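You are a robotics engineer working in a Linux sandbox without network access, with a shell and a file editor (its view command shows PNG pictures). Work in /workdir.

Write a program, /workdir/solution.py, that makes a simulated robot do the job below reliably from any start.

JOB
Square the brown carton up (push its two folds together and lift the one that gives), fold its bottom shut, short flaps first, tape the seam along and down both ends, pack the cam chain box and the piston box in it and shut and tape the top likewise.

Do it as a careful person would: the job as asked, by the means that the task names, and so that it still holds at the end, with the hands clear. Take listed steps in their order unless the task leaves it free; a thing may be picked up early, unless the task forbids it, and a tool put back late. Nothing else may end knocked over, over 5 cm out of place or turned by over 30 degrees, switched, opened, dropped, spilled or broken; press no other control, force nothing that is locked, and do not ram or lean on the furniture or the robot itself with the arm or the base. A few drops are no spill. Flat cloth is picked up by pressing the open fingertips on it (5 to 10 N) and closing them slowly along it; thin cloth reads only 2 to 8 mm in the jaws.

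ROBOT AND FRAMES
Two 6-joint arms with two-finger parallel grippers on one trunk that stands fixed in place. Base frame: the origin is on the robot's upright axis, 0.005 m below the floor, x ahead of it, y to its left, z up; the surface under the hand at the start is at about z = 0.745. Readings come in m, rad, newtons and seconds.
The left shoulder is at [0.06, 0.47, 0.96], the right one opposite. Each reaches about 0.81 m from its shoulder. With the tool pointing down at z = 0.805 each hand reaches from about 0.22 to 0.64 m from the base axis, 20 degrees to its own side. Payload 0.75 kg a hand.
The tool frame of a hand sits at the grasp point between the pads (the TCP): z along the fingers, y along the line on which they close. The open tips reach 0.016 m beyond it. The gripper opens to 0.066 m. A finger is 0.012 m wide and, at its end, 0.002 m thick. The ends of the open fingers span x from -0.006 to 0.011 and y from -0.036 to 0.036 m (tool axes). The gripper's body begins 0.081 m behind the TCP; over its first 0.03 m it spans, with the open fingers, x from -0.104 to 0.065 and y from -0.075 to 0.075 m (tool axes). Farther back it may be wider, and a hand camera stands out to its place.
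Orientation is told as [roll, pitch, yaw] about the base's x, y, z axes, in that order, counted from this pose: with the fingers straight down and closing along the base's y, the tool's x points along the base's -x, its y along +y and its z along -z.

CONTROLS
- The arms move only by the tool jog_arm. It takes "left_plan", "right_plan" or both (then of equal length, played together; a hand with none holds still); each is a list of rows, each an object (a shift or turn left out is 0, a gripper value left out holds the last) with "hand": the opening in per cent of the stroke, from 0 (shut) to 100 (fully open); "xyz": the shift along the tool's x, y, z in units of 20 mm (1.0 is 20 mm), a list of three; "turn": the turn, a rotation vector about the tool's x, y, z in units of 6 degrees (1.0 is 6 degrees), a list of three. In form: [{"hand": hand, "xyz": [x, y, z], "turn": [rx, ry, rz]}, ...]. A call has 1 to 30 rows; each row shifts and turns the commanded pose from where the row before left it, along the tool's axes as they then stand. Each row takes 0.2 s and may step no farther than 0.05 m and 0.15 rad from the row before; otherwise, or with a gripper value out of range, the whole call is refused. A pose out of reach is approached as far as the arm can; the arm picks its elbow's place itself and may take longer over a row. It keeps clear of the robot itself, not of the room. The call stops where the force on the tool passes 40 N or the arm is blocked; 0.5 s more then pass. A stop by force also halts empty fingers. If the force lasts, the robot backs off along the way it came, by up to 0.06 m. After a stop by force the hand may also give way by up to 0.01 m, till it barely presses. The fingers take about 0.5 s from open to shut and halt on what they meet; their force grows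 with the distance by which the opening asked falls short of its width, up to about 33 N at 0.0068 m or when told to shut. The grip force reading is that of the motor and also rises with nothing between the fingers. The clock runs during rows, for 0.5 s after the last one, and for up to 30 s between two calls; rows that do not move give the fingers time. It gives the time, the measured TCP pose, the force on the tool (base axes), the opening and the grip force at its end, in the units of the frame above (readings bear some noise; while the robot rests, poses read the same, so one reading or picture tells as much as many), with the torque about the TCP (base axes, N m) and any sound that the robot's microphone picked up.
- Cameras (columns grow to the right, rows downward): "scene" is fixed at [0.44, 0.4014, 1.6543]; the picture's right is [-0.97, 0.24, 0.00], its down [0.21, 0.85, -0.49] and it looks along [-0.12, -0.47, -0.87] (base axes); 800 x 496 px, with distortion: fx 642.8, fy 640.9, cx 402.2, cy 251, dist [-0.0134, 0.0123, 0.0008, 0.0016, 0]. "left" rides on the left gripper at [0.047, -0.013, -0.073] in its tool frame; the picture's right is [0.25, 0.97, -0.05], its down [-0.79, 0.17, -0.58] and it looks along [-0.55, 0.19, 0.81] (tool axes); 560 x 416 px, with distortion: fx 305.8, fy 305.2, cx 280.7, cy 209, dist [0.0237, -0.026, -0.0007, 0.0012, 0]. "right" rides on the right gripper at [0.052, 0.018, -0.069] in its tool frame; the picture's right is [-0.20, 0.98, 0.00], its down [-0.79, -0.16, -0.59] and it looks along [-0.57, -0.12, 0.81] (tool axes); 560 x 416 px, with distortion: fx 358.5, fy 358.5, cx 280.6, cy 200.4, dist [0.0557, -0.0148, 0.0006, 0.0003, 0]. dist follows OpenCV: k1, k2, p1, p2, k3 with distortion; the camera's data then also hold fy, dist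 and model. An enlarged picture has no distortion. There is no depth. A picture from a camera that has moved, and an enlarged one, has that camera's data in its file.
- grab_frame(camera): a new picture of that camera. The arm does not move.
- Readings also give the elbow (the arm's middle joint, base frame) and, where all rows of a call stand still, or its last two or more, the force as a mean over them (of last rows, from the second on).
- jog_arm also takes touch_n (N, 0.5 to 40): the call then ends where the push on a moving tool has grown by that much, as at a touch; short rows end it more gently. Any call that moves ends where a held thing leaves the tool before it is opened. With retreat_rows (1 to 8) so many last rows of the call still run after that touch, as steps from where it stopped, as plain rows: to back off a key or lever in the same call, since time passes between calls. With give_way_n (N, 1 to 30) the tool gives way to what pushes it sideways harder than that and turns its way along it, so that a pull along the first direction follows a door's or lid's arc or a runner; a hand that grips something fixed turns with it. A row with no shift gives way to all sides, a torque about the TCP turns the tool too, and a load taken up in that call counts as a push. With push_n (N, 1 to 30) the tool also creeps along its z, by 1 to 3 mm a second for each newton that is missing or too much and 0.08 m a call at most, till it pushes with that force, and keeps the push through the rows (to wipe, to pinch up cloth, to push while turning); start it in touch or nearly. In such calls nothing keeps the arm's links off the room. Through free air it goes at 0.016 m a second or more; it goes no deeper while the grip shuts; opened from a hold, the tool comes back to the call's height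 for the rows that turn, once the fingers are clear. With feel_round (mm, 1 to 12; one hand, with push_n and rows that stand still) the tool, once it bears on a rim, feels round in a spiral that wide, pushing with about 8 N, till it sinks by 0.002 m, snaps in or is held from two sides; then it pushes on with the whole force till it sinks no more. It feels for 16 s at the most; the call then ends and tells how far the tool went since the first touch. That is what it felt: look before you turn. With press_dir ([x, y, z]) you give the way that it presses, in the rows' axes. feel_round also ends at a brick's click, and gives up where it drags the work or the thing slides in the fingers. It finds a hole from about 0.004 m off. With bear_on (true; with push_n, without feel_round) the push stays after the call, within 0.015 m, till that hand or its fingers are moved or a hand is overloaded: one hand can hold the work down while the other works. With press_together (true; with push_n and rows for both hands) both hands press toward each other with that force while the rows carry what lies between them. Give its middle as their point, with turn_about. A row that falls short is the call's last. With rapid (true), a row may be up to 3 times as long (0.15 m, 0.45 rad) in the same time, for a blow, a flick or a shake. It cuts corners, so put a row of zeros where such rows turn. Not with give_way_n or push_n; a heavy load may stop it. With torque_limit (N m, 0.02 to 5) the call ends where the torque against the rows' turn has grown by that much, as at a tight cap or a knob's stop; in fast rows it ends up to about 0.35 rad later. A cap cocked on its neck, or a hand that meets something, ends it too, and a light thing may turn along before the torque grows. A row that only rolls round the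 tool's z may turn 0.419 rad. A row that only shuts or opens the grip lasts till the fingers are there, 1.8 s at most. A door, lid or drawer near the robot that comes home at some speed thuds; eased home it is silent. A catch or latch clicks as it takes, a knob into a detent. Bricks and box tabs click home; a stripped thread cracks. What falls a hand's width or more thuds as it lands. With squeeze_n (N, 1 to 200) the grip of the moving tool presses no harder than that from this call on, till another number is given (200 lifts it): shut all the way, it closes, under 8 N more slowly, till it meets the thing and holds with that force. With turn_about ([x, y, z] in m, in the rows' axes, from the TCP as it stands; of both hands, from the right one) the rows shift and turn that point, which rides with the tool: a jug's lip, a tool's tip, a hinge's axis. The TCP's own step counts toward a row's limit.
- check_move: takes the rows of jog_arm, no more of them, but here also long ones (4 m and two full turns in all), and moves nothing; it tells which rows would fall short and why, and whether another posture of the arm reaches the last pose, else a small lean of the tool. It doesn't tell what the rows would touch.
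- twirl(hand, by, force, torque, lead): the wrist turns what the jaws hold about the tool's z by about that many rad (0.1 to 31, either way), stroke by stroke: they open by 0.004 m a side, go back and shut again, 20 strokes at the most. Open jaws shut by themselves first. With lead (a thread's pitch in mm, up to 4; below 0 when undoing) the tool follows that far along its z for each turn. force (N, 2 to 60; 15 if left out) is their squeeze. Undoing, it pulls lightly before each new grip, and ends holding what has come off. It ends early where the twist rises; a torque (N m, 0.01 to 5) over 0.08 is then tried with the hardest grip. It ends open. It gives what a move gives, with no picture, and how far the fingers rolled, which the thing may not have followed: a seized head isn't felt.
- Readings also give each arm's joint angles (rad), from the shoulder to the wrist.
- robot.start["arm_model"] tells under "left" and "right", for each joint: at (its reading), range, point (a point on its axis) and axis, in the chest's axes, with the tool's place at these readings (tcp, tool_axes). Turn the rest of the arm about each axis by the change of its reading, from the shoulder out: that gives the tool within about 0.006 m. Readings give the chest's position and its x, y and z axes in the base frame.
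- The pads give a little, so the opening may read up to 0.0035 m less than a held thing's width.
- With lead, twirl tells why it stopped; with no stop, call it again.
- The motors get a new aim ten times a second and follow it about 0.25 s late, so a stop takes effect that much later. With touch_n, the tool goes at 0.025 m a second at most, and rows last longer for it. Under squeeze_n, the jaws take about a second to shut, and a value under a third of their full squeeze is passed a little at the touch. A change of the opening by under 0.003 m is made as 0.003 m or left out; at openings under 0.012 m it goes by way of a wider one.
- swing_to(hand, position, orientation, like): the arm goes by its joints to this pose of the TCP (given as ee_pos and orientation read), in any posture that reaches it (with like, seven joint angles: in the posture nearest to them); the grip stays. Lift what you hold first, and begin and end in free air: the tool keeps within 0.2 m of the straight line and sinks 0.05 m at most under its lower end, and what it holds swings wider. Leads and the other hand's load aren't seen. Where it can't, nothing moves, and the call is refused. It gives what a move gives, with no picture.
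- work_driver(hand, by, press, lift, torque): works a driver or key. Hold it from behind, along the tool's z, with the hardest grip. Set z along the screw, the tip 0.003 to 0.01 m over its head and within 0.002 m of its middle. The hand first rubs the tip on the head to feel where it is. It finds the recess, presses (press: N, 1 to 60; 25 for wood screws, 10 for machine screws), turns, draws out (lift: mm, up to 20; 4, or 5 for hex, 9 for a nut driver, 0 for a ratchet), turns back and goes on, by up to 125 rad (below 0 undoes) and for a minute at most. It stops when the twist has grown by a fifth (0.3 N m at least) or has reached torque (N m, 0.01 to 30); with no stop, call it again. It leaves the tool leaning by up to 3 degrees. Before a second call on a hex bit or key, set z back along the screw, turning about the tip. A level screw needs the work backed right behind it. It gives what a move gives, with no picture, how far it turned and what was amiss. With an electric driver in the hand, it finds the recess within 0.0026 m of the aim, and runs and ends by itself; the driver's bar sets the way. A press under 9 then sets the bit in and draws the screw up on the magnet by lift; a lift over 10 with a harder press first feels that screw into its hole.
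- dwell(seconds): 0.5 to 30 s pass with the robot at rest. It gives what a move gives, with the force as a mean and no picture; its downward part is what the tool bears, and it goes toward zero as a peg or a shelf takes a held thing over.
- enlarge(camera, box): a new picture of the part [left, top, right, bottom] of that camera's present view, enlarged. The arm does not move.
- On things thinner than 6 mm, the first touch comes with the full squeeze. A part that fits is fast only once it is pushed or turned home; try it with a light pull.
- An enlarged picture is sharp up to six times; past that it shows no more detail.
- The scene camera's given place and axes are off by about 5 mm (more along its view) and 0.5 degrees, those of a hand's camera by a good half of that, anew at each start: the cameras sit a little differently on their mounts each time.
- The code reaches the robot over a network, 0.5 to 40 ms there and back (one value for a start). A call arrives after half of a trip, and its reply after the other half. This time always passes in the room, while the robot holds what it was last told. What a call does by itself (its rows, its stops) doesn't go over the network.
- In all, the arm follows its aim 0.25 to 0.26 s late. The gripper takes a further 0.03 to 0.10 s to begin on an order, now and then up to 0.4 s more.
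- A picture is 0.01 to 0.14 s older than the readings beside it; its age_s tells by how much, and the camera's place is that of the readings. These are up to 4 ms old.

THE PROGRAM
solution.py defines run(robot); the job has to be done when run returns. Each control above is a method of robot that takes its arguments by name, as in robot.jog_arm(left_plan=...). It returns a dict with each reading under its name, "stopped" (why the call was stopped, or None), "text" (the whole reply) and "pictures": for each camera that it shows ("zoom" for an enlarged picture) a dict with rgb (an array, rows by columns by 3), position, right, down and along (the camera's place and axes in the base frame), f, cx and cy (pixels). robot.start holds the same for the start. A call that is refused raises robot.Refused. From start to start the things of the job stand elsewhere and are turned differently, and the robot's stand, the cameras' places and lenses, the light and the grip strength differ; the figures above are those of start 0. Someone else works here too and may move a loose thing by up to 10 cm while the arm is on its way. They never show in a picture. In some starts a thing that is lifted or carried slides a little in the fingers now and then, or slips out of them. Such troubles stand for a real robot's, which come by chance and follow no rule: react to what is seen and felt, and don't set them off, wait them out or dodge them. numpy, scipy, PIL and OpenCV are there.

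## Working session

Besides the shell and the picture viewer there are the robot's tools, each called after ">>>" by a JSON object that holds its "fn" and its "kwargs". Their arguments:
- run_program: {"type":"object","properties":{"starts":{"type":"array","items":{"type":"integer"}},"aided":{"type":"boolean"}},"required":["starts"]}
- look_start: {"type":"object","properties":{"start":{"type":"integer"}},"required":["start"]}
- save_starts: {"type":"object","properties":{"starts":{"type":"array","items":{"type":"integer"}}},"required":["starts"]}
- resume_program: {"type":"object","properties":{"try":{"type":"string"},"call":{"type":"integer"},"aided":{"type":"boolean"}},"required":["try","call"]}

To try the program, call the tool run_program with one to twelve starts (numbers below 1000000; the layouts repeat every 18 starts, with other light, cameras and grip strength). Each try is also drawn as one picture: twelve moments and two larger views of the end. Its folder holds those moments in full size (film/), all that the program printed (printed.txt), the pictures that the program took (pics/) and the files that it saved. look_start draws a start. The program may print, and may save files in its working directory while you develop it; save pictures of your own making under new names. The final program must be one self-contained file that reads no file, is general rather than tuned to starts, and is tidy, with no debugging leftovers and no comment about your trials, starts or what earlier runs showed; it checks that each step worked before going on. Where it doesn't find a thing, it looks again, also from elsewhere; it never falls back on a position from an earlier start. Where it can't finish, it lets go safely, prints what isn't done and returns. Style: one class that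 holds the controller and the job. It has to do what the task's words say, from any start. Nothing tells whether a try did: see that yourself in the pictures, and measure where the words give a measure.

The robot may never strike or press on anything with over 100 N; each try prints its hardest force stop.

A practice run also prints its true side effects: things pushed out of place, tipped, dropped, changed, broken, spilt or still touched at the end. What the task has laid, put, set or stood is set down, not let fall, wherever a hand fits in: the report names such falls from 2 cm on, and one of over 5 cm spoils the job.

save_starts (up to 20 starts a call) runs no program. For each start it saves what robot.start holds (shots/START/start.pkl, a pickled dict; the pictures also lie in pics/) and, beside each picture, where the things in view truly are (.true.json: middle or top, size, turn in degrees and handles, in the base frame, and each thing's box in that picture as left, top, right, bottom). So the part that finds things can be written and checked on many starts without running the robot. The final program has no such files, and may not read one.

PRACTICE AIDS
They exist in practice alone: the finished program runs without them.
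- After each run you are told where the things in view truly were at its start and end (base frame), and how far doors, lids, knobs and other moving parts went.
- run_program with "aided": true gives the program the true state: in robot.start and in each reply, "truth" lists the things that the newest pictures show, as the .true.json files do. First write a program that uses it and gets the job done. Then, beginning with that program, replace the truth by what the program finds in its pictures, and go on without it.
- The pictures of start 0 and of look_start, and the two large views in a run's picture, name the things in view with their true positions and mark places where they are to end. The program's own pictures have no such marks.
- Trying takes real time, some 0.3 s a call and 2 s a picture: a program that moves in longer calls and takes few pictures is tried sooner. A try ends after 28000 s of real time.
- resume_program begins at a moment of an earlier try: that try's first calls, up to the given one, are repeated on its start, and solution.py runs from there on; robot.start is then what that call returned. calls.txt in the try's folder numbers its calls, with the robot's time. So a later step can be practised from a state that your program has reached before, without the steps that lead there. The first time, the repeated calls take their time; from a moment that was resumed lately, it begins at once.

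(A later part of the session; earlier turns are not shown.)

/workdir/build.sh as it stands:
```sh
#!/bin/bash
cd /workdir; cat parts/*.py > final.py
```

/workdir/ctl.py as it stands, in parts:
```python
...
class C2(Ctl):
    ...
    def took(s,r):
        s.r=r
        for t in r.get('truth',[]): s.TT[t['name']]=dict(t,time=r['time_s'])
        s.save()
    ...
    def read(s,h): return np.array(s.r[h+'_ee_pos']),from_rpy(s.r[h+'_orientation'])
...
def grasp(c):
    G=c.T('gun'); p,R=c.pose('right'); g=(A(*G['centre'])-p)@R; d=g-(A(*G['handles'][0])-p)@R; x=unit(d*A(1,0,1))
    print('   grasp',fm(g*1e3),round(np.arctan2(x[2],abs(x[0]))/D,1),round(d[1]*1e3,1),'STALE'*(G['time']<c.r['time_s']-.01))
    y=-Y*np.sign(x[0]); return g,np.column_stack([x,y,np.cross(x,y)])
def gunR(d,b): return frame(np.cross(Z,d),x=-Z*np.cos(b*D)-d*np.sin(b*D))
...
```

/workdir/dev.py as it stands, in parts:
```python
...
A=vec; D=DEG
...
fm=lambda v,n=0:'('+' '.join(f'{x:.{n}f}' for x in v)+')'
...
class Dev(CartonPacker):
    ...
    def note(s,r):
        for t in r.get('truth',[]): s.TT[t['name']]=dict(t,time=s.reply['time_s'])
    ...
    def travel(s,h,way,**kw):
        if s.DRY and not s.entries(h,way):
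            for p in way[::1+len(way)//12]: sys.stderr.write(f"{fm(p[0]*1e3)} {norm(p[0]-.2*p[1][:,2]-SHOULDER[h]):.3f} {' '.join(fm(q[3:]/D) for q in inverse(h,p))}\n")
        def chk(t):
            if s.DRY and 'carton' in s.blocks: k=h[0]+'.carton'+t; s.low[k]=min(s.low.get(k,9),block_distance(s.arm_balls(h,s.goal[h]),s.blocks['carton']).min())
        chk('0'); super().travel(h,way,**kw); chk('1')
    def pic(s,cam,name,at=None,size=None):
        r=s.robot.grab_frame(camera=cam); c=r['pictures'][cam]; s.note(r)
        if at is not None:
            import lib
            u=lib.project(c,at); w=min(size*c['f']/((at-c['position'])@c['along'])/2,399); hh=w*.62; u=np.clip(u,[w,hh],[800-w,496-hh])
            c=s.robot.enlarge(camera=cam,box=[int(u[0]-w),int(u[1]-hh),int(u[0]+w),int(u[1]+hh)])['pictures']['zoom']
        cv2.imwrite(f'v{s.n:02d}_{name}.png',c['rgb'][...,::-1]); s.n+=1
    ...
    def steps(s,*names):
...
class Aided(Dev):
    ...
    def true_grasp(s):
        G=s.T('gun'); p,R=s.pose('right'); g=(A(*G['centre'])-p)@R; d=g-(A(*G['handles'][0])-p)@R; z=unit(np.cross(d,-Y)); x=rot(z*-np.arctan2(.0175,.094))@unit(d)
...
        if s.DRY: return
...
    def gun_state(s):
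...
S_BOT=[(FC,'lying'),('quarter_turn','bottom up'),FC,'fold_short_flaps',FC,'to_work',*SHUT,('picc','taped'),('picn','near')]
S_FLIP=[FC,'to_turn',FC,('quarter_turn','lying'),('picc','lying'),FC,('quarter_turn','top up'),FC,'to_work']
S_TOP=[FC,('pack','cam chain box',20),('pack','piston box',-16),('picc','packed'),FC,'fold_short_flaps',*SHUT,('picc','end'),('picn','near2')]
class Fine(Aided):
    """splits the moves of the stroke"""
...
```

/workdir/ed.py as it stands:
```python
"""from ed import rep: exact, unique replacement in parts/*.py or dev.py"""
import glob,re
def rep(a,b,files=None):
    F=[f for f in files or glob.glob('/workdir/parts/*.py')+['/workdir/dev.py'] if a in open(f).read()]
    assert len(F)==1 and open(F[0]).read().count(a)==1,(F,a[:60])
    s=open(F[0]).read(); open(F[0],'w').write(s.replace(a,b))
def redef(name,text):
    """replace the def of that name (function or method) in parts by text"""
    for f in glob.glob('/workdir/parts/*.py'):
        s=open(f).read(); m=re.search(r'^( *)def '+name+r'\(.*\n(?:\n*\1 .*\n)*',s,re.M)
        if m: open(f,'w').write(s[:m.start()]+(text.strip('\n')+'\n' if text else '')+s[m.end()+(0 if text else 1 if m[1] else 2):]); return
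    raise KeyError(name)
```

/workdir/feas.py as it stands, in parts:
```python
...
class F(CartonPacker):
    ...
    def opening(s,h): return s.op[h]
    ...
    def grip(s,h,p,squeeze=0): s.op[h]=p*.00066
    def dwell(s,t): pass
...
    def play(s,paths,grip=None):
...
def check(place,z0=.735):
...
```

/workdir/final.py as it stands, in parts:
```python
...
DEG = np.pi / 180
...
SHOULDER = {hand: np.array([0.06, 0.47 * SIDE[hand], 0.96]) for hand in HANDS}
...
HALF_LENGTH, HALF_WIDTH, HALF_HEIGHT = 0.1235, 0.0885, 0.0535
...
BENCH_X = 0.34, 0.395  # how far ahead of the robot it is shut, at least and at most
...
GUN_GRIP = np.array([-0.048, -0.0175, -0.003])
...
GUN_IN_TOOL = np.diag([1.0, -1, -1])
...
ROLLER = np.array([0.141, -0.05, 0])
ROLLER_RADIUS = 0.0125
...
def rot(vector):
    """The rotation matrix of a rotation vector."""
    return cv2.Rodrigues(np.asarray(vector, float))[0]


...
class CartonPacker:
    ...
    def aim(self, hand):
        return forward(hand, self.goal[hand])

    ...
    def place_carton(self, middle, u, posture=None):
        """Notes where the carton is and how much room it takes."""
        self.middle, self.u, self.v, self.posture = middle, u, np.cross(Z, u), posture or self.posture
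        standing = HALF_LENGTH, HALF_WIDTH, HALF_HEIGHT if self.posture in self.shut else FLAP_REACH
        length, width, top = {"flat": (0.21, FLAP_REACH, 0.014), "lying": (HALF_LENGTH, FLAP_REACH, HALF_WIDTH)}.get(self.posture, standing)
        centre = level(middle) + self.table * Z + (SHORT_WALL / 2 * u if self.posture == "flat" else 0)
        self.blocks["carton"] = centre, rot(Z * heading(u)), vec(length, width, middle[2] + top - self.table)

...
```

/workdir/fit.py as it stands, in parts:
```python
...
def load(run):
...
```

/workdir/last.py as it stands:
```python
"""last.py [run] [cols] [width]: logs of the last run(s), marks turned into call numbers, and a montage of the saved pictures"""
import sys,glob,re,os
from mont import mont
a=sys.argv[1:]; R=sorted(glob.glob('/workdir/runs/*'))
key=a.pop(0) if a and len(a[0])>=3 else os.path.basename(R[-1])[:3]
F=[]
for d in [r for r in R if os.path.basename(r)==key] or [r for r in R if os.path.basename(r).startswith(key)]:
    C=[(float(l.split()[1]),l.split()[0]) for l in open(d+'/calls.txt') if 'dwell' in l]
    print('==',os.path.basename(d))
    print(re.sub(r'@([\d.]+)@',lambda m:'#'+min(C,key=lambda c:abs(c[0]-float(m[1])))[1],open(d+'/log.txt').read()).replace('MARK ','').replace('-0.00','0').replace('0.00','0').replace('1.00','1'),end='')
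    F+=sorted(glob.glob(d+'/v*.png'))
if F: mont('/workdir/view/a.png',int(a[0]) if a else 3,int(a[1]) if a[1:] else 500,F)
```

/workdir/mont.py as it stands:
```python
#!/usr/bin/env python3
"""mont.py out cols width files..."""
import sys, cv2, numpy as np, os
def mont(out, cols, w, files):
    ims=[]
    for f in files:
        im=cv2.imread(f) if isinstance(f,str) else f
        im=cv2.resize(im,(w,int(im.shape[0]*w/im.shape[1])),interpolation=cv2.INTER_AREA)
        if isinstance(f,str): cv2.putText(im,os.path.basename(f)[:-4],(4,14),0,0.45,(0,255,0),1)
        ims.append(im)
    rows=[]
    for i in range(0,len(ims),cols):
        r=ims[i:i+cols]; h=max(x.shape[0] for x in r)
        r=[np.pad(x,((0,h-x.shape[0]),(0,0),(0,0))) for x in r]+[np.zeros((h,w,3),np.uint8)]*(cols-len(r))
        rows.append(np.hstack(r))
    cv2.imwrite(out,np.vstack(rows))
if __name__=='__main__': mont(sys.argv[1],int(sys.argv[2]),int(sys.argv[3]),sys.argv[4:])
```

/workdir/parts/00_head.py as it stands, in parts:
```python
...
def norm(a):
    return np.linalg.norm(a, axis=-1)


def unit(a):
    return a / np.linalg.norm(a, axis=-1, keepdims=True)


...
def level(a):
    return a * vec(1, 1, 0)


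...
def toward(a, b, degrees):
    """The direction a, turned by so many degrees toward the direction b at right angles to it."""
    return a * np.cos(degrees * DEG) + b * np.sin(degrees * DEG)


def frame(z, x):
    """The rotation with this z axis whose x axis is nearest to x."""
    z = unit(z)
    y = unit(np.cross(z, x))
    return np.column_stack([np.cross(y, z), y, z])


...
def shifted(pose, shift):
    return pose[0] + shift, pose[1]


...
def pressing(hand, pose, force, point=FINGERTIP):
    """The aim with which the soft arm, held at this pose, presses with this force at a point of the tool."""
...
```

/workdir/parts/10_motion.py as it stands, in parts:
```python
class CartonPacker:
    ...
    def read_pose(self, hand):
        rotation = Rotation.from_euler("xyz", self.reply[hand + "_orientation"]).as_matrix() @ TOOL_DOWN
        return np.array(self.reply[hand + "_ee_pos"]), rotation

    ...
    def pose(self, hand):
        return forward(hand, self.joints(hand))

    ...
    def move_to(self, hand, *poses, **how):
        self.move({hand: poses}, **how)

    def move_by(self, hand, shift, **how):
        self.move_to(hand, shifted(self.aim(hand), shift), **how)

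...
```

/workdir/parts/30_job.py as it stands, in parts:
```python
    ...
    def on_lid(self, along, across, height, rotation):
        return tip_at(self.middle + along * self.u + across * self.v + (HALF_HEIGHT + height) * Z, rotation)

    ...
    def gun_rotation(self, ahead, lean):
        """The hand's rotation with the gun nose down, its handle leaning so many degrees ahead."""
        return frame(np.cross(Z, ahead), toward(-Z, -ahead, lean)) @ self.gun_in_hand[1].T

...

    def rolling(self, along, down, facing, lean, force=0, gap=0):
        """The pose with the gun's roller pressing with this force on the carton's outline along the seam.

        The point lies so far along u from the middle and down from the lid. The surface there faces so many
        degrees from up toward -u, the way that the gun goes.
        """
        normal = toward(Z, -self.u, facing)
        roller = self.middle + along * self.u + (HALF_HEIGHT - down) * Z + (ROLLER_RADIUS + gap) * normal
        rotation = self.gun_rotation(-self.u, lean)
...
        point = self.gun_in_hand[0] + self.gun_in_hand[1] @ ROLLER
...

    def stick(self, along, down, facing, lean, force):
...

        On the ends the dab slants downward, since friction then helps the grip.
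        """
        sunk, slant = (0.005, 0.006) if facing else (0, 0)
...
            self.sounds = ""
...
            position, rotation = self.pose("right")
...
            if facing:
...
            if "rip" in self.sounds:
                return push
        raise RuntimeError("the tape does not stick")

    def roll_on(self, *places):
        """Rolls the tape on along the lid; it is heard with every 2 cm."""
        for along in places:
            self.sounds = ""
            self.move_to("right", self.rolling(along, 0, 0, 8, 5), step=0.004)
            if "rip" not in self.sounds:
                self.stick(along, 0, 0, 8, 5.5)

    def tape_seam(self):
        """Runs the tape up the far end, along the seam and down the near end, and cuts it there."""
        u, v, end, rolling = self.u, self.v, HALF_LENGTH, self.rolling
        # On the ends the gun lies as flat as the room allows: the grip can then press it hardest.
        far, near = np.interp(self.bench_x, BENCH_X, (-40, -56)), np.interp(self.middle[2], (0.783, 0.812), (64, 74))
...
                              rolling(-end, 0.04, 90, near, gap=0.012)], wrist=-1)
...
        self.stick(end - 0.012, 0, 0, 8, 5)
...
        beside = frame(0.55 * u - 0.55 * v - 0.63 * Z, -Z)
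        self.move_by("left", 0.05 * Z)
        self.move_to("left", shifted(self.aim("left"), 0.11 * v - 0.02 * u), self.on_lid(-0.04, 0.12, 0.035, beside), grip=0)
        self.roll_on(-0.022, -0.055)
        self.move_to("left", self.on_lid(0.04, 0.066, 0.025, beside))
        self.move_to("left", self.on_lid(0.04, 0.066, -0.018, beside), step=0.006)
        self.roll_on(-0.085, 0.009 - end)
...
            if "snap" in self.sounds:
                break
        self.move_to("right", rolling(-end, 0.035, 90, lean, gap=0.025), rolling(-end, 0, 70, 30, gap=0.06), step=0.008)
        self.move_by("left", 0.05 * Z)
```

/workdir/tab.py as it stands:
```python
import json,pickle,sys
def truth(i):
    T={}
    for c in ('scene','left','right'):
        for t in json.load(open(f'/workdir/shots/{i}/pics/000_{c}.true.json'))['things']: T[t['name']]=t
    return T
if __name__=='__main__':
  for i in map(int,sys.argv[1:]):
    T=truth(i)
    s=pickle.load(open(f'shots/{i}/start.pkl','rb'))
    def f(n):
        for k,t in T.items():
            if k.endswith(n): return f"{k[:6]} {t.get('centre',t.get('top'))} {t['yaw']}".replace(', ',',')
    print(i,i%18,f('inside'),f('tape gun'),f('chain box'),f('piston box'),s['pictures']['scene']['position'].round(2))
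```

View /workdir/view/a.png

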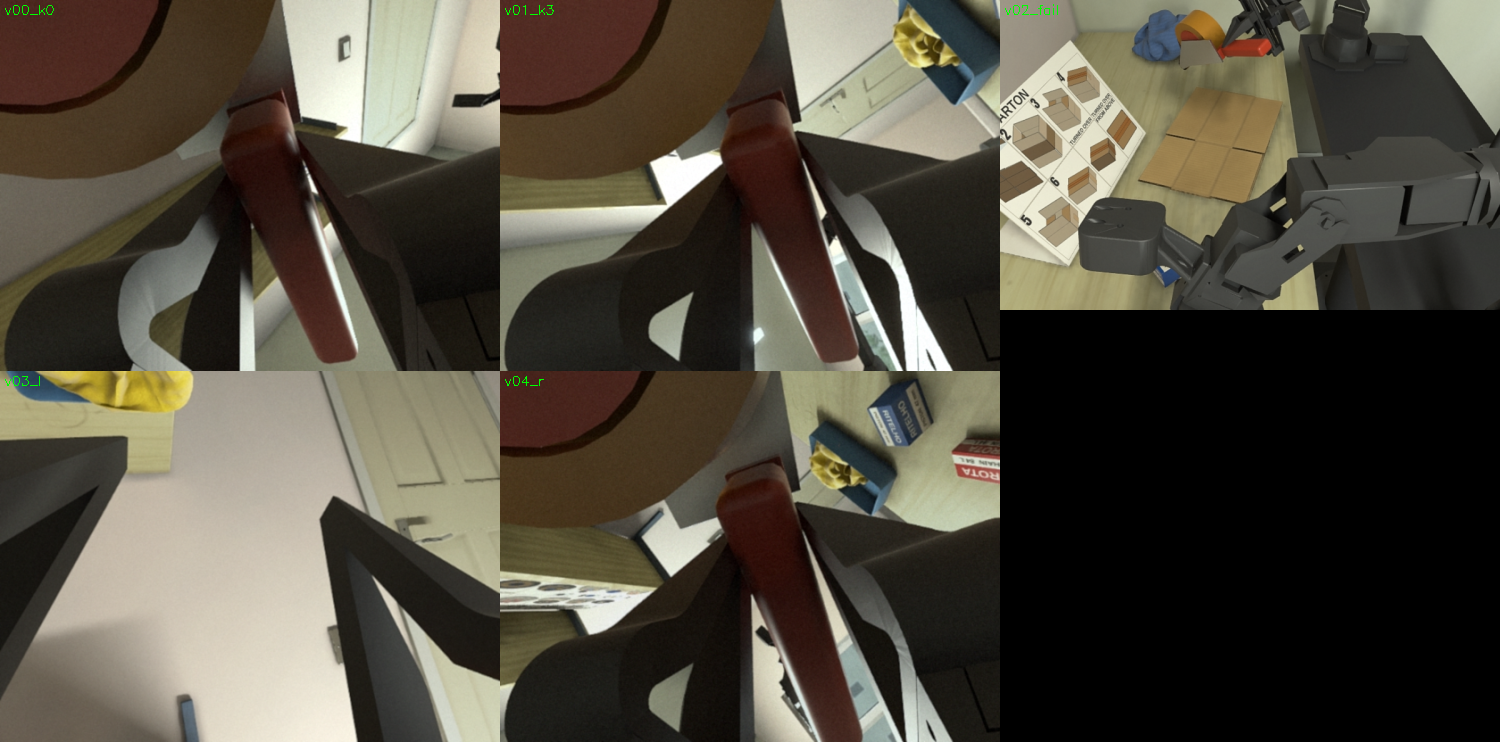

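```bash
cd /workdir && python3 - <<'E'
from ed import rep,redef
redef('pried','')
redef('rolling','''
    def rolling(self, along, down, facing, lean, force=0, gap=0):
        """The pose with the gun's roller pressing with this force on the carton's outline along the seam.

        The point lies so far along u from the middle and down from the lid. The surface there faces so many
        degrees from up toward -u, the way that the gun goes.
        """
        normal = toward(Z, -self.u, facing)
        roller = self.middle + along * self.u + (HALF_HEIGHT - down) * Z + (ROLLER_RADIUS + gap) * normal
        rotation = self.gun_rotation(-self.u, lean)
        if facing > 0:  # the arm is at its longest here, and must not stretch more if the gun has swerved in the jaws
            rotation = rotation @ rot(-Y * 0.6 * max(self.gun_in_hand[1][2, 0], 0))
        if facing == 90 and self.posture == "top up":  # lifts the gripper clear of the deck
            rotation = rot(-self.u * np.interp(lean, (45, 60), (0, 11)) * DEG) @ rotation
        point = self.gun_in_hand[0] + self.gun_in_hand[1] @ ROLLER
        return pressing("right", (roller - rotation @ point, rotation), -force * normal, point)
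''')
redef('stick','''
    def stick(self, along, down, facing, lean, force):
        """Dabs the roller on, ever harder, till the tape is heard to stick. Gives the force that it took.

        On the ends the dab slants downward, since friction then helps the grip.
        """
        sunk, slant = (0.005, 0.006) if facing else (0, 0)
        for push in np.arange(force, 8, 0.5):
            self.sounds = ""
            self.move_to("right", self.rolling(along, down - sunk - slant, facing, lean, gap=0.006),
                         self.rolling(along, down - sunk, facing, lean, push), step=0.004, turn=0.03)
            self.find_grip()
            position, rotation = self.pose("right")
            roller = position + rotation @ (self.gun_in_hand[0] + self.gun_in_hand[1] @ ROLLER)
            if facing:
                self.move_to("right", self.rolling(along, down - sunk, facing, lean, gap=0.008), step=0.006)
                sunk += 0.6 * (self.middle[2] + HALF_HEIGHT - roller[2] - down)
            if "rip" in self.sounds:
                return push
        raise RuntimeError("the tape does not stick")
''')
s=open('parts/30_job.py').read(); s=s[:s.index('        self.handle_width = self.opening')]+'''        self.travel("right", [rolling(end, 0, -60, -30, gap=0.04), rolling(end, 0.04, -90, far, gap=0.012), rolling(0, 0, 0, 0),
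                              rolling(-end, 0.04, 90, near, gap=0.012)], wrist=-1)
        self.find_grip()
        self.move_to("right", rolling(end, 0.025, -90, far, gap=0.015), step=0.012)
        self.stick(end, 0.015, -90, far, self.stick(end, 0.043, -90, far, 3))
        self.move_to("right", rolling(end, 0, -55, -28, gap=0.012), rolling(end, 0, -20, 0, gap=0.014), step=0.008)
        self.find_grip()
        self.stick(end - 0.012, 0, 0, 8, 5)
        self.roll_on(0.078, 0.044, 0.012)
        beside = frame(0.55 * u - 0.55 * v - 0.63 * Z, -Z)
        self.move_by("left", 0.05 * Z)
        self.move_to("left", shifted(self.aim("left"), 0.11 * v - 0.02 * u), self.on_lid(-0.04, 0.12, 0.035, beside), grip=0)
        self.roll_on(-0.022, -0.055)
        self.move_to("left", self.on_lid(0.04, 0.066, 0.025, beside))
        self.move_to("left", self.on_lid(0.04, 0.066, -0.018, beside), step=0.006)
        self.roll_on(-0.085, 0.009 - end)
        self.move_to("right", rolling(0.01 - end, 0, 0, 10, gap=0.006), rolling(-end, 0, 30, 35, gap=0.014),
                     rolling(-end, 0, 60, near - 4, gap=0.014), step=0.008)
        self.find_grip()
        self.stick(-end, 0.043, 90, near, self.stick(-end, 0.015, 90, near, 3))
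        self.move_to("right", rolling(-end, 0.03, 90, 42, gap=0.008), step=0.008, turn=0.05)
        for lean in range(39, 23, -3):
            self.find_grip()
            self.move_to("right", rolling(-end, 0.038, 90, lean, 3), step=0.004, turn=0.03)
            if "snap" in self.sounds:
                break
        self.move_to("right", rolling(-end, 0.035, 90, lean, gap=0.025), rolling(-end, 0, 70, 30, gap=0.06), step=0.008)
        self.move_by("left", 0.05 * Z)
'''
open('parts/30_job.py','w').write(s)
rep("        self.hover = None  # the pose from which the roller was last dabbed on\n","")
rep("GRIP_STIFFNESS = 25  # N m per rad by which the handle pitches in the jaws\n","")
rep("""    def find_roller(s):
        if not s.DRY: s.pic('left','roller'); s.gun_in_hand=s.true_grasp()""","""    def find_grip(s):
        if s.DRY: return
        r=s.robot.grab_frame(camera='right'); s.note(r); s.gun_in_hand=s.true_grasp()
        pickle.dump(('grip',r['pictures']['right'],s.read_pose('right'),s.opening('right'),s.gun_in_hand),open('grips.pkl','ab'))""")
rep("""x=unit(d*A(1,0,1))
        print('   grasp',fm(g*1e3),round(np.arctan2(x[2],x[0])/D,1),round(d[1]*1e3,1),'STALE'*(G['time']<s.reply['time_s']-.01))
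        return g,np.column_stack([x,-Y,np.cross(x,-Y)])""","""z=unit(np.cross(d,-Y)); x=rot(z*-np.arctan2(.0175,.094))@unit(d)
        return g,np.column_stack([x,np.cross(z,x),z])""")
rep("def find_roller(s): pass","def find_grip(s): pass",['/workdir/feas.py'])
E
cat > solution.py <<'E'
import sys; sys.path.insert(0,'/workdir')
from dev import *
def run(robot):
    c=Fine(robot); c.verbose=False; c.k=0
    c.steps(*S_BOT,*S_FLIP,*S_TOP)
E
python3 dry.py 067 270; python3 - <<'E'
from feas import *
for z in (.73,.75):
  for p in ((.34,-.085,-51),(.395,-.068,-47.5)): check(p,z)
s=F(.74,(.38,-.07,-48)); s.place_carton(A(.38,-.07,.7935),rot(-48*D*Z)@X,'top up')
for sw in (-5,0,8,16):
    s.gun_in_hand=tuple(rot(-sw*D*Y)@p for p in (-GUN_IN_TOOL@GUN_GRIP,GUN_IN_TOOL)); p,R=s.rolling(-HALF_LENGTH,.04,90,67,0,.008); print(sw,s.gun_in_hand[1][2,0].round(2),norm(level(p-.2*R[:,2]-SHOULDER['right'])).round(3))
E
```

```text
 tape_seam  l.Fm:12; put_gun_back  r.table:-19 r.gun:-26;dry ok
(0.34, -0.085, -51) B: tape_seam G9.87 T: quarter_t d-2 fold_shor L0:14 tape_seam G9.95 L0:-6 L10:9
(0.395, -0.068, -47.5) B: fold_long s8 tape_seam G9.86 L0:-21 L10:-6 T: pack j6 fold_shor L0:-30 L10:-20 tape_seam G10.02 L0:-31 L2:-5 L7:10 L10:-9
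(0.34, -0.085, -51) B: tape_seam G9.82 T: quarter_t d1 tape_seam G10.08 L0:-5
(0.395, -0.068, -47.5) B: fold_long s9 tape_seam G9.80 L0:-18 L10:-7 T: pack j8 fold_shor L0:-23 L10:-13 fold_long s10 tape_seam G10.12 L0:-31 L2:-3 L10:-7
-5 -0.09 0.498
0 0.0 0.511
8 0.14 0.509
16 0.28 0.508
```

```bash
cd /workdir && python3 - <<'E'
from ed import rep
rep('''        if facing == 90 and self.posture == "top up":  # lifts the gripper clear of the deck
            rotation = rot(-self.u * np.interp(lean, (45, 60), (0, 11)) * DEG) @ rotation''','''        if facing == 90 and lean > 50:  # low down, the gun is banked to lift the gripper clear of the deck
            rotation = rot(-self.u * np.interp(self.middle[2], (0.783, 0.82), (11, 0)) * DEG) @ rotation''')
rep("(0.783, 0.812), (64, 74))","(0.783, 0.83), (64, 73))")
rep("(-0.085, -0.068)), 0), np.interp(self.bench_x, BENCH_X, (-51, -47.5))","(-0.088, -0.072)), 0), np.interp(self.bench_x, BENCH_X, (-50.5, -47))")
E
./build.sh; python3 - <<'E'
from feas import *
for z in (.73,.75):
  for p in ((.34,-.088,-50.5),(.395,-.072,-47)): check(p,z)
E
python3 dry.py 067 270
```

```text
(0.34, -0.088, -50.5) B: tape_seam G9.74 L0:15 T: quarter_t d-2 pack j8 fold_shor L0:11 tape_seam G9.85 L0:-6 L10:7
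(0.395, -0.072, -47) B: fold_long s7 tape_seam G9.71 L0:-24 L10:-6 T: pack r585 j5 fold_shor L0:-33 L10:-22 tape_seam G9.90 L0:-29 L2:-4 L7:7 L10:-9
(0.34, -0.088, -50.5) B: tape_seam G9.69 T: quarter_t d1 fold_long s10 tape_seam G9.81 L0:-6 L10:14
(0.395, -0.072, -47) B: fold_long s8 tape_seam G9.65 L0:-22 L10:-6 T: pack r585 j7 fold_shor L0:-26 L10:-15 fold_long s9 tape_seam G9.82 L0:-32 L2:-5 L7:14 L10:-9
 tape_seam  l.Fm:12; put_gun_back  r.table:-19 r.gun:-26;dry ok
```

>>> {"fn": "resume_program", "kwargs": {"try": "067_start14", "call": 270, "aided": true}}

```text
start 14: the program ran to its end; ended at 938 s after 71 calls; force stops 0; side effects: none; picture: runs/073_start14/film.png
truly, at the start (base frame, m): brown carton middle [0.39, -0.14, 0.749], turned -87.0 degrees; cam chain box middle [0.37, 0.198, 0.761], turned -102.0 degrees; brown carton inside top [0.346, -0.142, 0.836], turned -87.0 degrees; piston box middle [0.479, 0.224, 0.773], turned -32.0 degrees; brown carton left wall middle [0.389, -0.105, 0.756], turned to 2.0 degrees (shut 90.0, open 0.0); brown carton left bottom flap middle [0.299, -0.109, 0.756], turned to 0.0 degrees (shut 90.0, open 0.0); brown carton front bottom flap middle [0.297, -0.145, 0.749], turned to 0.0 degrees (shut 90.0, open 0.0); brown carton left top flap middle [0.479, -0.101, 0.756], turned to 0.0 degrees (shut 90.0, open 0.0); brown carton front top flap middle [0.484, -0.136, 0.749], turned to 0.0 degrees (shut 90.0, open 0.0); brown carton back wall middle [0.398, -0.31, 0.759], turned to 178.0 degrees (shut 90.0, open 0.0); brown carton back bottom flap middle [0.305, -0.314, 0.759], turned to 0.0 degrees (shut 90.0, open 0.0); brown carton back top flap middle [0.492, -0.306, 0.759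], turned to 0.0 degrees (shut 90.0, open 0.0); brown carton right wall middle [0.4, -0.345, 0.752], turned to 2.0 degrees (shut 90.0, open 0.0); brown carton right bottom flap middle [0.31, -0.349, 0.752], turned to -0.0 degrees (shut 90.0, open 0.0); brown carton right top flap middle [0.49, -0.341, 0.752], turned to -0.0 degrees (shut 90.0, open 0.0); red tape gun middle [0.438, -0.503, 0.776], turned -14.0 degrees
truly, at the end (base frame, m): brown carton middle [0.448, -0.009, 0.8], turned -49.0 degrees; brown carton left wall middle [0.304, 0.023, 0.8], turned to 87.8 degrees (shut 90.0, open 0.0); brown carton left top flap middle [0.334, -0.008, 0.844], turned to 93.2 degrees (shut 90.0, open 0.0); red tape gun middle [0.453, -0.506, 0.776], turned -16.0 degrees; brown carton left bottom flap middle [0.334, -0.009, 0.753], turned to 89.7 degrees (shut 90.0, open 0.0); brown carton front top flap middle [0.415, -0.038, 0.85], turned to 90.3 degrees (shut 90.0, open 0.0); brown carton back top flap middle [0.354, -0.1, 0.85], turned to 90.2 degrees (shut 90.0, open 0.0); brown carton front bottom flap middle [0.415, -0.038, 0.749], turned to 90.0 degrees (shut 90.0, open 0.0); brown carton back wall middle [0.321, -0.128, 0.8], turned to 92.2 degrees (shut 90.0, open 0.0); brown carton back bottom flap middle [0.354, -0.1, 0.749], turned to 90.0 degrees (shut 90.0, open 0.0); brown carton right top flap middle [0.435, -0.129, 0.846], turned to 90.7 degrees (shut 90.0, open 0.0); brown carton right wall middle [0.465, -0.16, 0.8], turned to 87.8 degrees (shut 90.0, open 0.0); blue work t-shirt middle [0.591, -0.744, 0.793], its own corners (two of the hem, then the upper outer ends) [[0.542, -0.839, 0.749], [0.563, -0.809, 0.749], [0.624, -0.843, 0.778], [0.61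, -0.842, 0.751]], the middle of its top edge [0.616, -0.688, 0.827], 12% lying open
truly, parts that move: brown carton left wall turns from 90 (shut) to 0 (open) degrees: 2 at the start, 2 to 87.9 on the way, 87.8 at the end; brown carton left bottom flap turns from 90 (shut) to 0 (open) degrees: 0 at the start, 0 to 89.7 on the way, 89.7 at the end; brown carton front bottom flap turns from 90 (shut) to 0 (open) degrees: 0 at the start, 0 to 90 on the way, 90 at the end; brown carton left top flap turns from 90 (shut) to 0 (open) degrees: 0 at the start, 0 to 93.2 on the way, 93.2 at the end; brown carton front top flap turns from 90 (shut) to 0 (open) degrees: 0 at the start, 0 to 90.4 on the way, 90.3 at the end; brown carton back wall turns from 90 (shut) to 0 (open) degrees: 178 at the start, 92.1 to 178 on the way, 92.2 at the end; brown carton back bottom flap turns from 90 (shut) to 0 (open) degrees: 0 at the start, 0 to 90 on the way, 90 at the end; brown carton back top flap turns from 90 (shut) to 0 (open) degrees: 0 at the start, 0 to 90.3 on the way, 90.2 at the end
```

```bash
cd /workdir && python3 last.py 2 600 | cut -c1-110
```

```text
== 073_start14
from 067_start14
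   1 (154 -0 -29) b-50 d0.2 x57 s2 T-0.17 o21.9   r(-1 1 1)14N t[93 90 90 90] (384 -68 800)-49 
   2 (137 0 -47) b-49 d1.2 x56 s3 T-0.39 o22.1   r(4 -1 1)7N  
   3 (146 2 -43) b-50 d1.7 x56 s3 T-0.25 o22.1   r(-0 1 -1)15N  
   4 (137 4 -43) b-49 d2.9 x56 s4 T-0.42 o22.2   r(7 -2 1)6N  
   5 (146 0 -42) b-50 d3.5 x56 s4 T-0.23 o22.4   r(-1 1 -1)15N  
   6 (137 4 -49) b-48 d6.1 x55 s5 T-0.51 o23.0   r(6 -2 1)5N  r
   7 (146 1 -42) b-50 d6.8 x56 s5 T-0.23 o23.2   r(-0 1 -1)15N  
   8 (136 3 -21) b-49 d8.3 x56 s6 T-0.53 o23.7   r(7 -2 2)5N  r
   9 (146 0 -16) b-50 d9.3 x55 s6 T-0.17 o23.8   r(-1 1 -2)15N  
   10 (102 21 27) b-8 d0.7 x60 s12 T-0.04 o21.8   r(-1 -1 -3)19N  
   11 (107 1 11) b7 d-0.1 x60 s12 T0.09 o21.8   r(-3 2 15)10N  r
   12 (86 2 11) b10 d0.6 x59 s12 T-0.25 o21.8   r(2 1 16)13N t[93 91 90 90] r
   13 (49 1 10) b9 d0.4 x60 s11 T-0.20 o21.8   r(1 2 16)12N  r
   14 (17 0 10) b9 d0.2 x60 s11 T-0.13 o21.8   r(1 3 16)12N  rr
   15 (-18 2 10) b9 d0.3 x60 s11 T-0.11 o21.8   r(0 1 16)12N  r
   16 (-51 -1 10) b9 d0.3 x61 s11 T-0.15 o21.8   r(0 1 16)13N  rr
   17 (-81 -0 10) b9 d0.3 x60 s11 T-0.09 o21.8   r(0 1 16)14N  r
   18 (-110 0 11) b9 d0.3 x59 s11 T-0.14 o21.8   r(-0 1 16)14N  rr
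   19 (-148 -2 8) b54 d-0.4 x58 s11 T0.39 o21.8   r(-2 -1 -1)20N  
   20 (-154 -1 9) b61 d-1.0 x57 s12 T0.34 o21.8   r(-2 -2 -1)20N  
   21 (-136 -1 -23) b64 d-4.2 x59 s12 T0.56 o22.6   r(-4 -3 -1)28N  
   22 (-146 0 -13) b66 d-4.1 x58 s12 T0.30 o22.6   r(-1 -1 -2)21N  
   23 (-136 1 -3) b67 d-4.3 x59 s11 T0.58 o22.6   r(-10 -4 5)21N  r
   24 (-148 1 -9) b66 d-4.1 x59 s12 T0.25 o22.6   r(-3 -2 -2)22N  
   25 (-137 -1 -54) b63 d-8.2 x60 s11 T0.62 o23.5   r(-5 -3 -2)3N  
   26 (-147 -0 -41) b66 d-8.1 x60 s11 T0.30 o23.5   r(-2 -1 -1)22N  
   27 (-137 -3 -45) b64 d-11.6 x60 s10 T0.63 o24.5   r(-6 -4 -0)20N  
   28 (-147 -0 -35) b66 d-11.3 x61 s10 T0.38 o24.6   r(-2 -1 -2)21N  
   29 (-136 -5 -43) b64 d-14.3 x61 s8 T0.79 o25.4   r(-8 -5 -1)16N  
   30 (-148 3 -29) b67 d-14.0 x61 s8 T0.37 o25.4   r(-4 -1 1)22N  
   31 (-135 -1 -40) b65 d-16.0 x61 s8 T0.81 o26.2   r(-10 -5 0)11N  r
   32 (-147 1 -34) b66 d-16.0 x61 s8 T0.31 o26.2   r(-2 -1 -2)21N  
   33 (-145 2 -34) b42 d-16.2 x63 s7 T0.37 o26.2   r(-1 -0 -2)25N  
   34 (-136 3 -37) b39 d-15.8 x63 s8 T0.69 o26.2   r(-9 -5 3)24N  snap
   35 (-196 2 22) b29 d-16.3 x63 s8 T0.19 o26.2   r(-4 -1 -2)14N  
tape_seam #327 w88 b[90? 90? 90? 90?] t[93 91 90 90] (384 -68 800)-49 t(0 0 1) 
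put_gun_back #334 w88 b[90? 90? 90? 90?] t[93 91 90 90] (384 -68 800)-49 t(0 0 1) 
```

View /workdir/view/a.png

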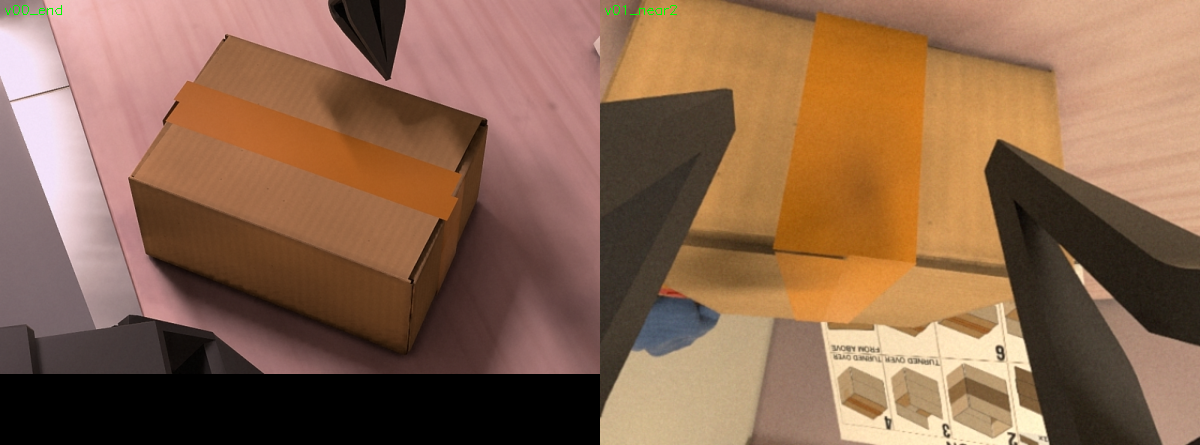

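```bash
cd /workdir && mkdir -p bak && cp -r parts bak/parts_073 && cp dev.py bak/dev_073.py && cat sfm.py fit.py
```

```text
from lib import *
import glob,sys,itertools
from scipy.optimize import least_squares
from scipy.sparse import lil_matrix
run=sys.argv[1]
F=sorted(glob.glob(f'runs/{run}/v*.pkl')); V=[pickle.load(open(f,'rb')) for f in F]; names=[f.split('_')[-1][:-4] for f in F]
sift=cv2.SIFT_create(contrastThreshold=.025); K=[]
for c,r in V:
    g=cv2.cvtColor(c['rgb'],cv2.COLOR_RGB2GRAY); k,d=sift.detectAndCompute(g,None)
    uv=np.array([p.pt for p in k]); Rc=np.column_stack([c['right'],c['down'],c['along']])
    n=ray(c,uv)@Rc; d=np.sqrt(d/d.sum(1,keepdims=True))
    K.append((n[:,:2]/n[:,2:],d.astype('f4'),Rc,A(*c['position'])))
par={}
def find(a):
    while par.setdefault(a,a)!=a: a=par[a]
    return a
bf=cv2.BFMatcher(); npair=0
for i,j in itertools.combinations(range(len(V)),2):
    m=[a for a,b in bf.knnMatch(K[i][1],K[j][1],k=2) if a.distance<.72*b.distance]
    if len(m)<14: continue
    I=np.array([(a.queryIdx,a.trainIdx) for a in m]); a=K[i][0][I[:,0]]; b=K[j][0][I[:,1]]
    da=np.c_[a,np.ones(len(a))]@K[i][2].T; db=np.c_[b,np.ones(len(b))]@K[j][2].T
    n=np.cross(da,db); t=K[j][3]-K[i][3]; nn=(n*n).sum(1)
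    sa=(np.cross(t,db)*n).sum(1)/nn; sb=(np.cross(t,da)*n).sum(1)/nn
    ok=(abs(n@t)/np.sqrt(nn)<.07)&(sa>.1)&(sb>.1)&(sa<2)
    if ok.sum()<14: continue
    I,a,b=I[ok],a[ok],b[ok]
    E,inl=cv2.findEssentialMat(a,b,np.eye(3),cv2.RANSAC,.999,.003)
    if inl is None or inl.sum()<14: continue
    npair+=1
    for p,q in I[inl.ravel()>0]: par[find((i,p))]=find((j,q))
tr={}
for a in list(par): tr.setdefault(find(a),[]).append(a)
tr=[t for t in tr.values() if len(t)>=3 and len({i for i,_ in t})==len(t)]
P=[];obs=[]
for t in tr:
    M=np.zeros((3,3));b=np.zeros(3)
    for i,p in t:
        d=unit(K[i][2]@np.r_[K[i][0][p],1]); Q=np.eye(3)-np.outer(d,d); M+=Q; b+=Q@K[i][3]
    if np.linalg.eigvalsh(M)[0]<.02: continue
    obs+=[(i,len(P),*K[i][0][p]) for i,p in t]; P.append(np.linalg.solve(M,b))
obs=np.array(obs); P=np.array(P); print(npair,len(P),len(obs))
R=np.array([k[2] for k in K]); C=np.array([k[3] for k in K]); R00=R.copy(); C00=C.copy(); n=len(V)
import scipy.sparse as sp, scipy.sparse.linalg as sl
def skew(v):
    S=np.zeros(v.shape+(3,)); S[...,0,1]=-v[...,2];S[...,0,2]=v[...,1];S[...,1,2]=-v[...,0]; return S-np.swapaxes(S,-1,-2)
ci=obs[:,0].astype(int); pi=obs[:,1].astype(int)
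for it in range(40):
    sc=max(.001,.05*.75**it)
    d=P[pi]-C[ci]; L=np.einsum('nji,nj->ni',R[ci],d); z=np.maximum(L[:,2],.05); e=L[:,:2]/z[:,None]-obs[:,2:]
    w=1/sc/np.sqrt(1+(e*e).sum(1)/sc**2/2)
    Jl=np.zeros((len(e),2,3)); Jl[:,0,0]=Jl[:,1,1]=1/z; Jl[:,:,2]=-L[:,:2]/z[:,None]**2
    Jp=Jl@np.swapaxes(R[ci],1,2)*w[:,None,None]; Jc=np.concatenate([-Jp,Jp@skew(d)],2)
    rows=np.arange(2*len(e)).reshape(-1,2,1)
    J=sp.coo_matrix((np.concatenate([Jc,Jp],2).ravel(),(np.broadcast_to(rows,(len(e),2,9)).ravel(),np.broadcast_to(np.c_[ci[:,None]*6+np.arange(6),6*n+pi[:,None]*3+np.arange(3)][:,None],(len(e),2,9)).ravel())),shape=(2*len(e),6*n+3*len(P))).tocsr()
    pw=np.r_[np.tile([1/.01]*3+[1/.05]*3,n),np.ones(3*len(P))*3]**2
    x=np.r_[np.c_[C-C00,lg(R@np.swapaxes(R00,1,2))].ravel(),np.zeros(3*len(P))]
    H=(J.T@J+sp.diags(pw)).tocsc(); dx=-sl.spsolve(H,J.T@(e*w[:,None]).ravel()+pw*x)
    u=dx[:6*n].reshape(n,6); C+=u[:,:3]; R=rv(u[:,3:])@R; P+=dx[6*n:].reshape(-1,3)
en=np.linalg.norm(e,axis=1); print('median px',np.median(en)*330,(en<.004).mean())
cnt=np.bincount(ci[en<.004],minlength=n)
pickle.dump(dict(names=names,R=R,C=C,R0=R00,C0=C00,cnt=cnt,P=P,obs=obs[en<.004],rd=[v[1] for v in V]),open(f'runs/{run}/sfm.pk','wb'))
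if len(sys.argv)>2:
  for i in range(n): print(names[i],cnt[i],((C[i]-C00[i])*1e3).round(1),(lg(R[i]@R00[i].T)/D).round(2),(lg(R00[i].T@R[i])/D).round(2))
from lib import *
from idf2 import grav
import sys
def skew(v): return np.array([[0,-v[2],v[1]],[v[2],0,-v[0]],[-v[1],v[0],0]])
def load(run):
    S=pickle.load(open(f'runs/{run}/sfm.pk','rb')); T=trace(run); out=[]
    for i,h in enumerate(S['names']):
        if h=='scene' or S['cnt'][i]<35: continue
        r=S['rd'][i]; qm=q6(h,r[h+'_joint angles']); q=min(ik(h,A(*r[h+'_ee_pos']),from_rpy(r[h+'_orientation'])),key=lambda a:abs(a-qm).sum())
        k=[j for j,t in enumerate(T) if t[1]['time_s']==r['time_s']][0]; dq=qm-q6(h,T[k-1][1][h+'_joint angles'])
        p,R,pts,ax=fk(h,q,True); C=S['C0'][i]
        J=np.array([np.r_[np.cross(a,C-o),a] for o,a in zip(pts,ax)]).T
        o=S['obs'][S['obs'][:,0]==i]; d=S['P'][o[:,1].astype(int)]-S['C'][i]; L=d@S['R'][i]
        H=np.zeros((6,6))
        for l,dd in zip(L,d):
            Jp=np.array([[1,0,-l[0]/l[2]],[0,1,-l[1]/l[2]]])/l[2]@S['R'][i].T/.002; Jc=np.c_[-Jp,Jp@skew(dd)]; H+=Jc.T@Jc
        W=np.linalg.cholesky(np.linalg.inv(np.linalg.inv(H)+np.diag([.0003]*3+[.001]*3)**2)).T
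        out.append(dict(h=h,q=q,dq=dq,G=grav(h,q),J=J,R=R,C=C,pts=pts,e=np.r_[S['C'][i]-C,lg(S['R'][i]@S['R0'][i].T)],W=W))
    return out
def blk(R): return np.kron(np.eye(2),R)
FE={'off':(lambda s:s['J'],.03),'mount':(lambda s:blk(s['R']),A(.003,.003,.003,.005,.005,.005)),
 'flex':(lambda s:s['J']*s['G'],.03),'play':(lambda s:s['J']*np.tanh(s['G']/G0),.02),'dir':(lambda s:s['J']*np.tanh(s['dq']/.02),.02),
 'gain':(lambda s:s['J']*s['q'],.02),'sin':(lambda s:np.c_[s['J']*np.sin(s['q']),s['J']*np.cos(s['q'])],.01),'sin2':(lambda s:np.c_[s['J']*np.sin(2*s['q']),s['J']*np.cos(2*s['q'])],.01),
 'base':(lambda s:np.block([[np.eye(3),-skew(s['C']-SH[s['h']])],[np.zeros((3,3)),np.eye(3)]]),.005)}
G0=.03
def fit(S,keys,show=False):
    M=[];y=[]
    for s in S:
        g=np.block([[np.eye(3),-skew(s['C']-A(.3,0,1)),(s['C']-A(.3,0,1))[:,None]],[np.zeros((3,3)),np.eye(3),np.zeros((3,1))]])
        f=np.hstack([FE[k][0](s)*FE[k][1] for k in keys]); M.append(np.hstack([g,f*(s['h']=='left'),f*(s['h']=='right')])); y.append(s['e'])
    Mw=np.vstack([s['W']@m for s,m in zip(S,M)]); yw=np.hstack([s['W']@e for s,e in zip(S,y)])
    x=np.linalg.solve(Mw.T@Mw+np.eye(Mw.shape[1]),Mw.T@yw); res=np.array(y)-np.array(M)@x
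    print(keys,'chi',round(np.sqrt(((Mw@x-yw)**2).mean()),2),'res mm',(res[:,:3].std()*1e3).round(2),'mrad',(res[:,3:].std()*1e3).round(2))
    if show:
        i=7; print(' gauge',x[:7]*1e3)
        for h in SH:
            for k in keys:
                n=FE[k][0](S[0]).shape[1]; print('  ',h,k,(x[i:i+n]*FE[k][1]*1e3).round(1)); i+=n
    return res
if __name__=='__main__':
  for run in ('015_start14','015_start5','015_start12'):
    S=load(run); print(run,len(S))
    b=['off','mount']; fit(S,b)
    for k in FE:
        if k not in b: fit(S,b+[k])
    fit(S,b+['flex','play','dir'],True)
```

```bash
cd /workdir && cat runs/015_start14/solution.py | head -50 && python3 - <<'E'
import pickle,cv2,numpy as np
from tab import truth
print(cv2.__version__,hasattr(cv2,'createLineSegmentDetector')); cv2.createLineSegmentDetector()
S=pickle.load(open('shots/3/start.pkl','rb'))
for c,p in S['pictures'].items(): print(c,{k:(v.shape if k=='rgb' else np.round(v,3) if not isinstance(v,str) else v) for k,v in p.items()})
for i in range(18):
    T=truth(i); f=lambda n:next((f"({t['centre'][0]:.2f},{t['centre'][1]:.2f},{t['yaw']:.0f})" for k,t in T.items() if k.endswith(n)),'-')
    print(i,*[n[:3]+f(n) for n in ('brown carton','chain box','piston box','gun','leaflet','tub')])
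E
```

```text
import sys; sys.path.insert(0,'/workdir')
from lib import *
def run(robot):
    quiet()
    c=Ctl(robot); g=np.random.default_rng(1); T={t['name']:t for t in c.r['truth']}
    z0=c.T('box')['foot_top_z'][0]
    O={'table':(A(.6,0,z0+.01),np.eye(3),A(.5,1.2,.05)),'deck':(A(0,0,.81),np.eye(3),A(.19,.65,.025)),'far':(A(.85,0,.9),np.eye(3),A(.25,1,.3))}
    for h,sg in (('left',1),('right',-1)):
        o=OTHER[h]; travel(c,o,ik(o,A(.3,-sg*.6,1.05),R0)[0],O)
        cam=robot.start['pictures'][h]; Rs=from_rpy(robot.start[h+'_orientation'])
        camp=Rs.T@(cam['position']-robot.start[h+'_ee_pos']); along=Rs.T@cam['along']
        Q=[]
        while len(Q)<36:
            tg=A(g.uniform(.5,.72),g.uniform(-.25,.1),.8); p=A(g.uniform(.15,.5),g.uniform(-.5,.45),g.uniform(.93,1.3)); d=unit(tg-p)
            R=rv(d*g.uniform(0,6.3))@frame(d,x=Z)@frame(along,x=X).T
            S=[q for q in ik(h,p-R@camp,R) if (q>LO+.15).all() and (q<HI-.15).all() and q[2]>.6 and abs(q[4])>.3 and clearance(h,q,O,hand_balls(),balls(o,c.q(o),hand_balls()))>.05]
            if S: Q.append(S[g.integers(len(S))])
        while Q:
            i=int(np.argmin([abs(q-c.q(h)).sum() for q in Q])); q=Q.pop(i)
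            try: travel(c,h,q,O)
            except Exception as e: print('fail',e); continue
            print(h,((c.q(h)-q)*1e3).round(0))
            c.pic(h,h)
            for t in c.r['truth']: T[t['name']]=t
    travel(c,h,ik(h,A(.3,-.6,1.05),R0)[0],O); c.pic('scene','scene')
    pickle.dump(T,open('T.pkl','wb'))
4.12.0 True
scene {'position': array([0.378, 0.614, 1.451]), 'right': array([-1.   , -0.015,  0.   ]), 'down': array([-0.01 ,  0.7  , -0.714]), 'along': array([ 0.011, -0.714, -0.7  ]), 'f': np.float64(581.0), 'cx': np.float64(382.1), 'cy': np.float64(241.6), 'fy': np.float64(582.1), 'dist': array([ 0.006, -0.001,  0.001,  0.   ,  0.   ]), 'model': 'radial', 'age_s': np.float64(0.12), 'rgb': (496, 800, 3)}
right {'position': array([ 0.348, -0.122,  1.046]), 'right': array([0.268, 0.962, 0.044]), 'down': array([ 0.767, -0.24 ,  0.595]), 'along': array([ 0.584, -0.126, -0.802]), 'f': np.float64(304.6), 'cx': np.float64(291.7), 'cy': np.float64(204.9), 'fy': np.float64(303.4), 'dist': array([ 0.022, -0.001, -0.002,  0.001,  0.   ]), 'model': 'radial', 'age_s': np.float64(0.127), 'rgb': (416, 560, 3)}
left {'position': array([0.263, 0.145, 1.146]), 'right': array([-0.251,  0.968, -0.005]), 'down': array([0.818, 0.215, 0.534]), 'along': array([ 0.518,  0.13 , -0.845]), 'f': np.float64(303.2), 'cx': np.float64(277.5), 'cy': np.float64(214.5), 'fy': np.float64(303.0), 'dist': array([ 0.079, -0.021,  0.   ,  0.001,  0.   ]), 'model': 'radial', 'age_s': np.float64(0.102), 'rgb': (416, 560, 3)}
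0 bro(0.36,-0.13,-97) cha(0.35,0.15,-94) pis(0.49,0.14,86) gun(0.39,-0.51,25) lea(0.67,-0.22,-119) tub-
1 bro(0.50,-0.26,-125) cha(0.38,0.10,91) pis(0.54,0.02,150) gun- lea- tub-
2 bro- cha(0.33,0.18,-95) pis(0.46,0.18,-123) gun(0.46,-0.52,9) lea(0.68,-0.12,-84) tub-
3 bro(0.43,-0.11,-80) cha(0.37,0.18,-74) pis(0.57,0.23,-116) gun(0.44,-0.51,15) lea- tub-
4 bro(0.37,-0.15,-98) cha(0.39,0.22,124) pis(0.52,0.17,78) gun- lea- tub-
5 bro(0.42,-0.10,-87) cha(0.33,0.14,5) pis(0.48,0.15,-108) gun(0.49,-0.52,-9) lea(0.78,-0.10,-95) tub(0.62,0.41,-91)
6 bro(0.39,-0.08,-64) cha(0.28,0.21,-91) pis(0.38,0.21,114) gun- lea- tub-
7 bro(0.41,-0.24,-112) cha(0.37,-0.03,129) pis(0.47,-0.02,-16) gun(0.32,-0.71,-15) lea(0.71,-0.40,-118) tub-
8 bro(0.42,-0.09,-81) cha(0.36,0.22,-66) pis(0.46,0.17,125) gun- lea- tub-
9 bro(0.44,-0.11,-85) cha(0.35,0.14,153) pis(0.43,0.22,-69) gun- lea- tub-
10 bro- cha(0.38,0.27,168) pis(0.53,0.18,-110) gun(0.37,-0.47,-24) lea(0.66,-0.11,-98) tub(0.65,0.42,-103)
11 bro(0.38,-0.02,-85) cha(0.26,0.29,-129) pis(0.37,0.27,125) gun- lea- tub(0.43,0.57,-75)
12 bro(0.47,-0.09,-106) cha(0.38,0.22,36) pis(0.53,0.22,130) gun(0.50,-0.47,0) lea(0.78,-0.00,-102) tub-
13 bro(0.37,-0.10,-62) cha(0.33,0.13,-176) pis(0.44,0.17,172) gun- lea- tub-
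14 bro(0.39,-0.14,-87) cha(0.37,0.20,-102) pis(0.48,0.22,-32) gun(0.44,-0.50,-14) lea- tub-
15 bro(0.43,-0.11,-84) cha(0.45,0.22,14) pis(0.57,0.16,150) gun- lea- tub-
16 bro(0.41,-0.14,-78) cha(0.35,0.13,103) pis(0.49,0.24,22) gun(0.47,-0.51,-24) lea- tub-
17 bro(0.45,-0.14,-94) cha(0.48,0.07,-92) pis(0.59,0.09,120) gun(0.40,-0.57,6) lea- tub-
```

```bash
cd /workdir && python3 - <<'E'
from mont import mont
mont('view/a.png',5,320,[f'shots/{i}/pics/000_scene.png' for i in range(20)])
E
```

```text
(no output)
```

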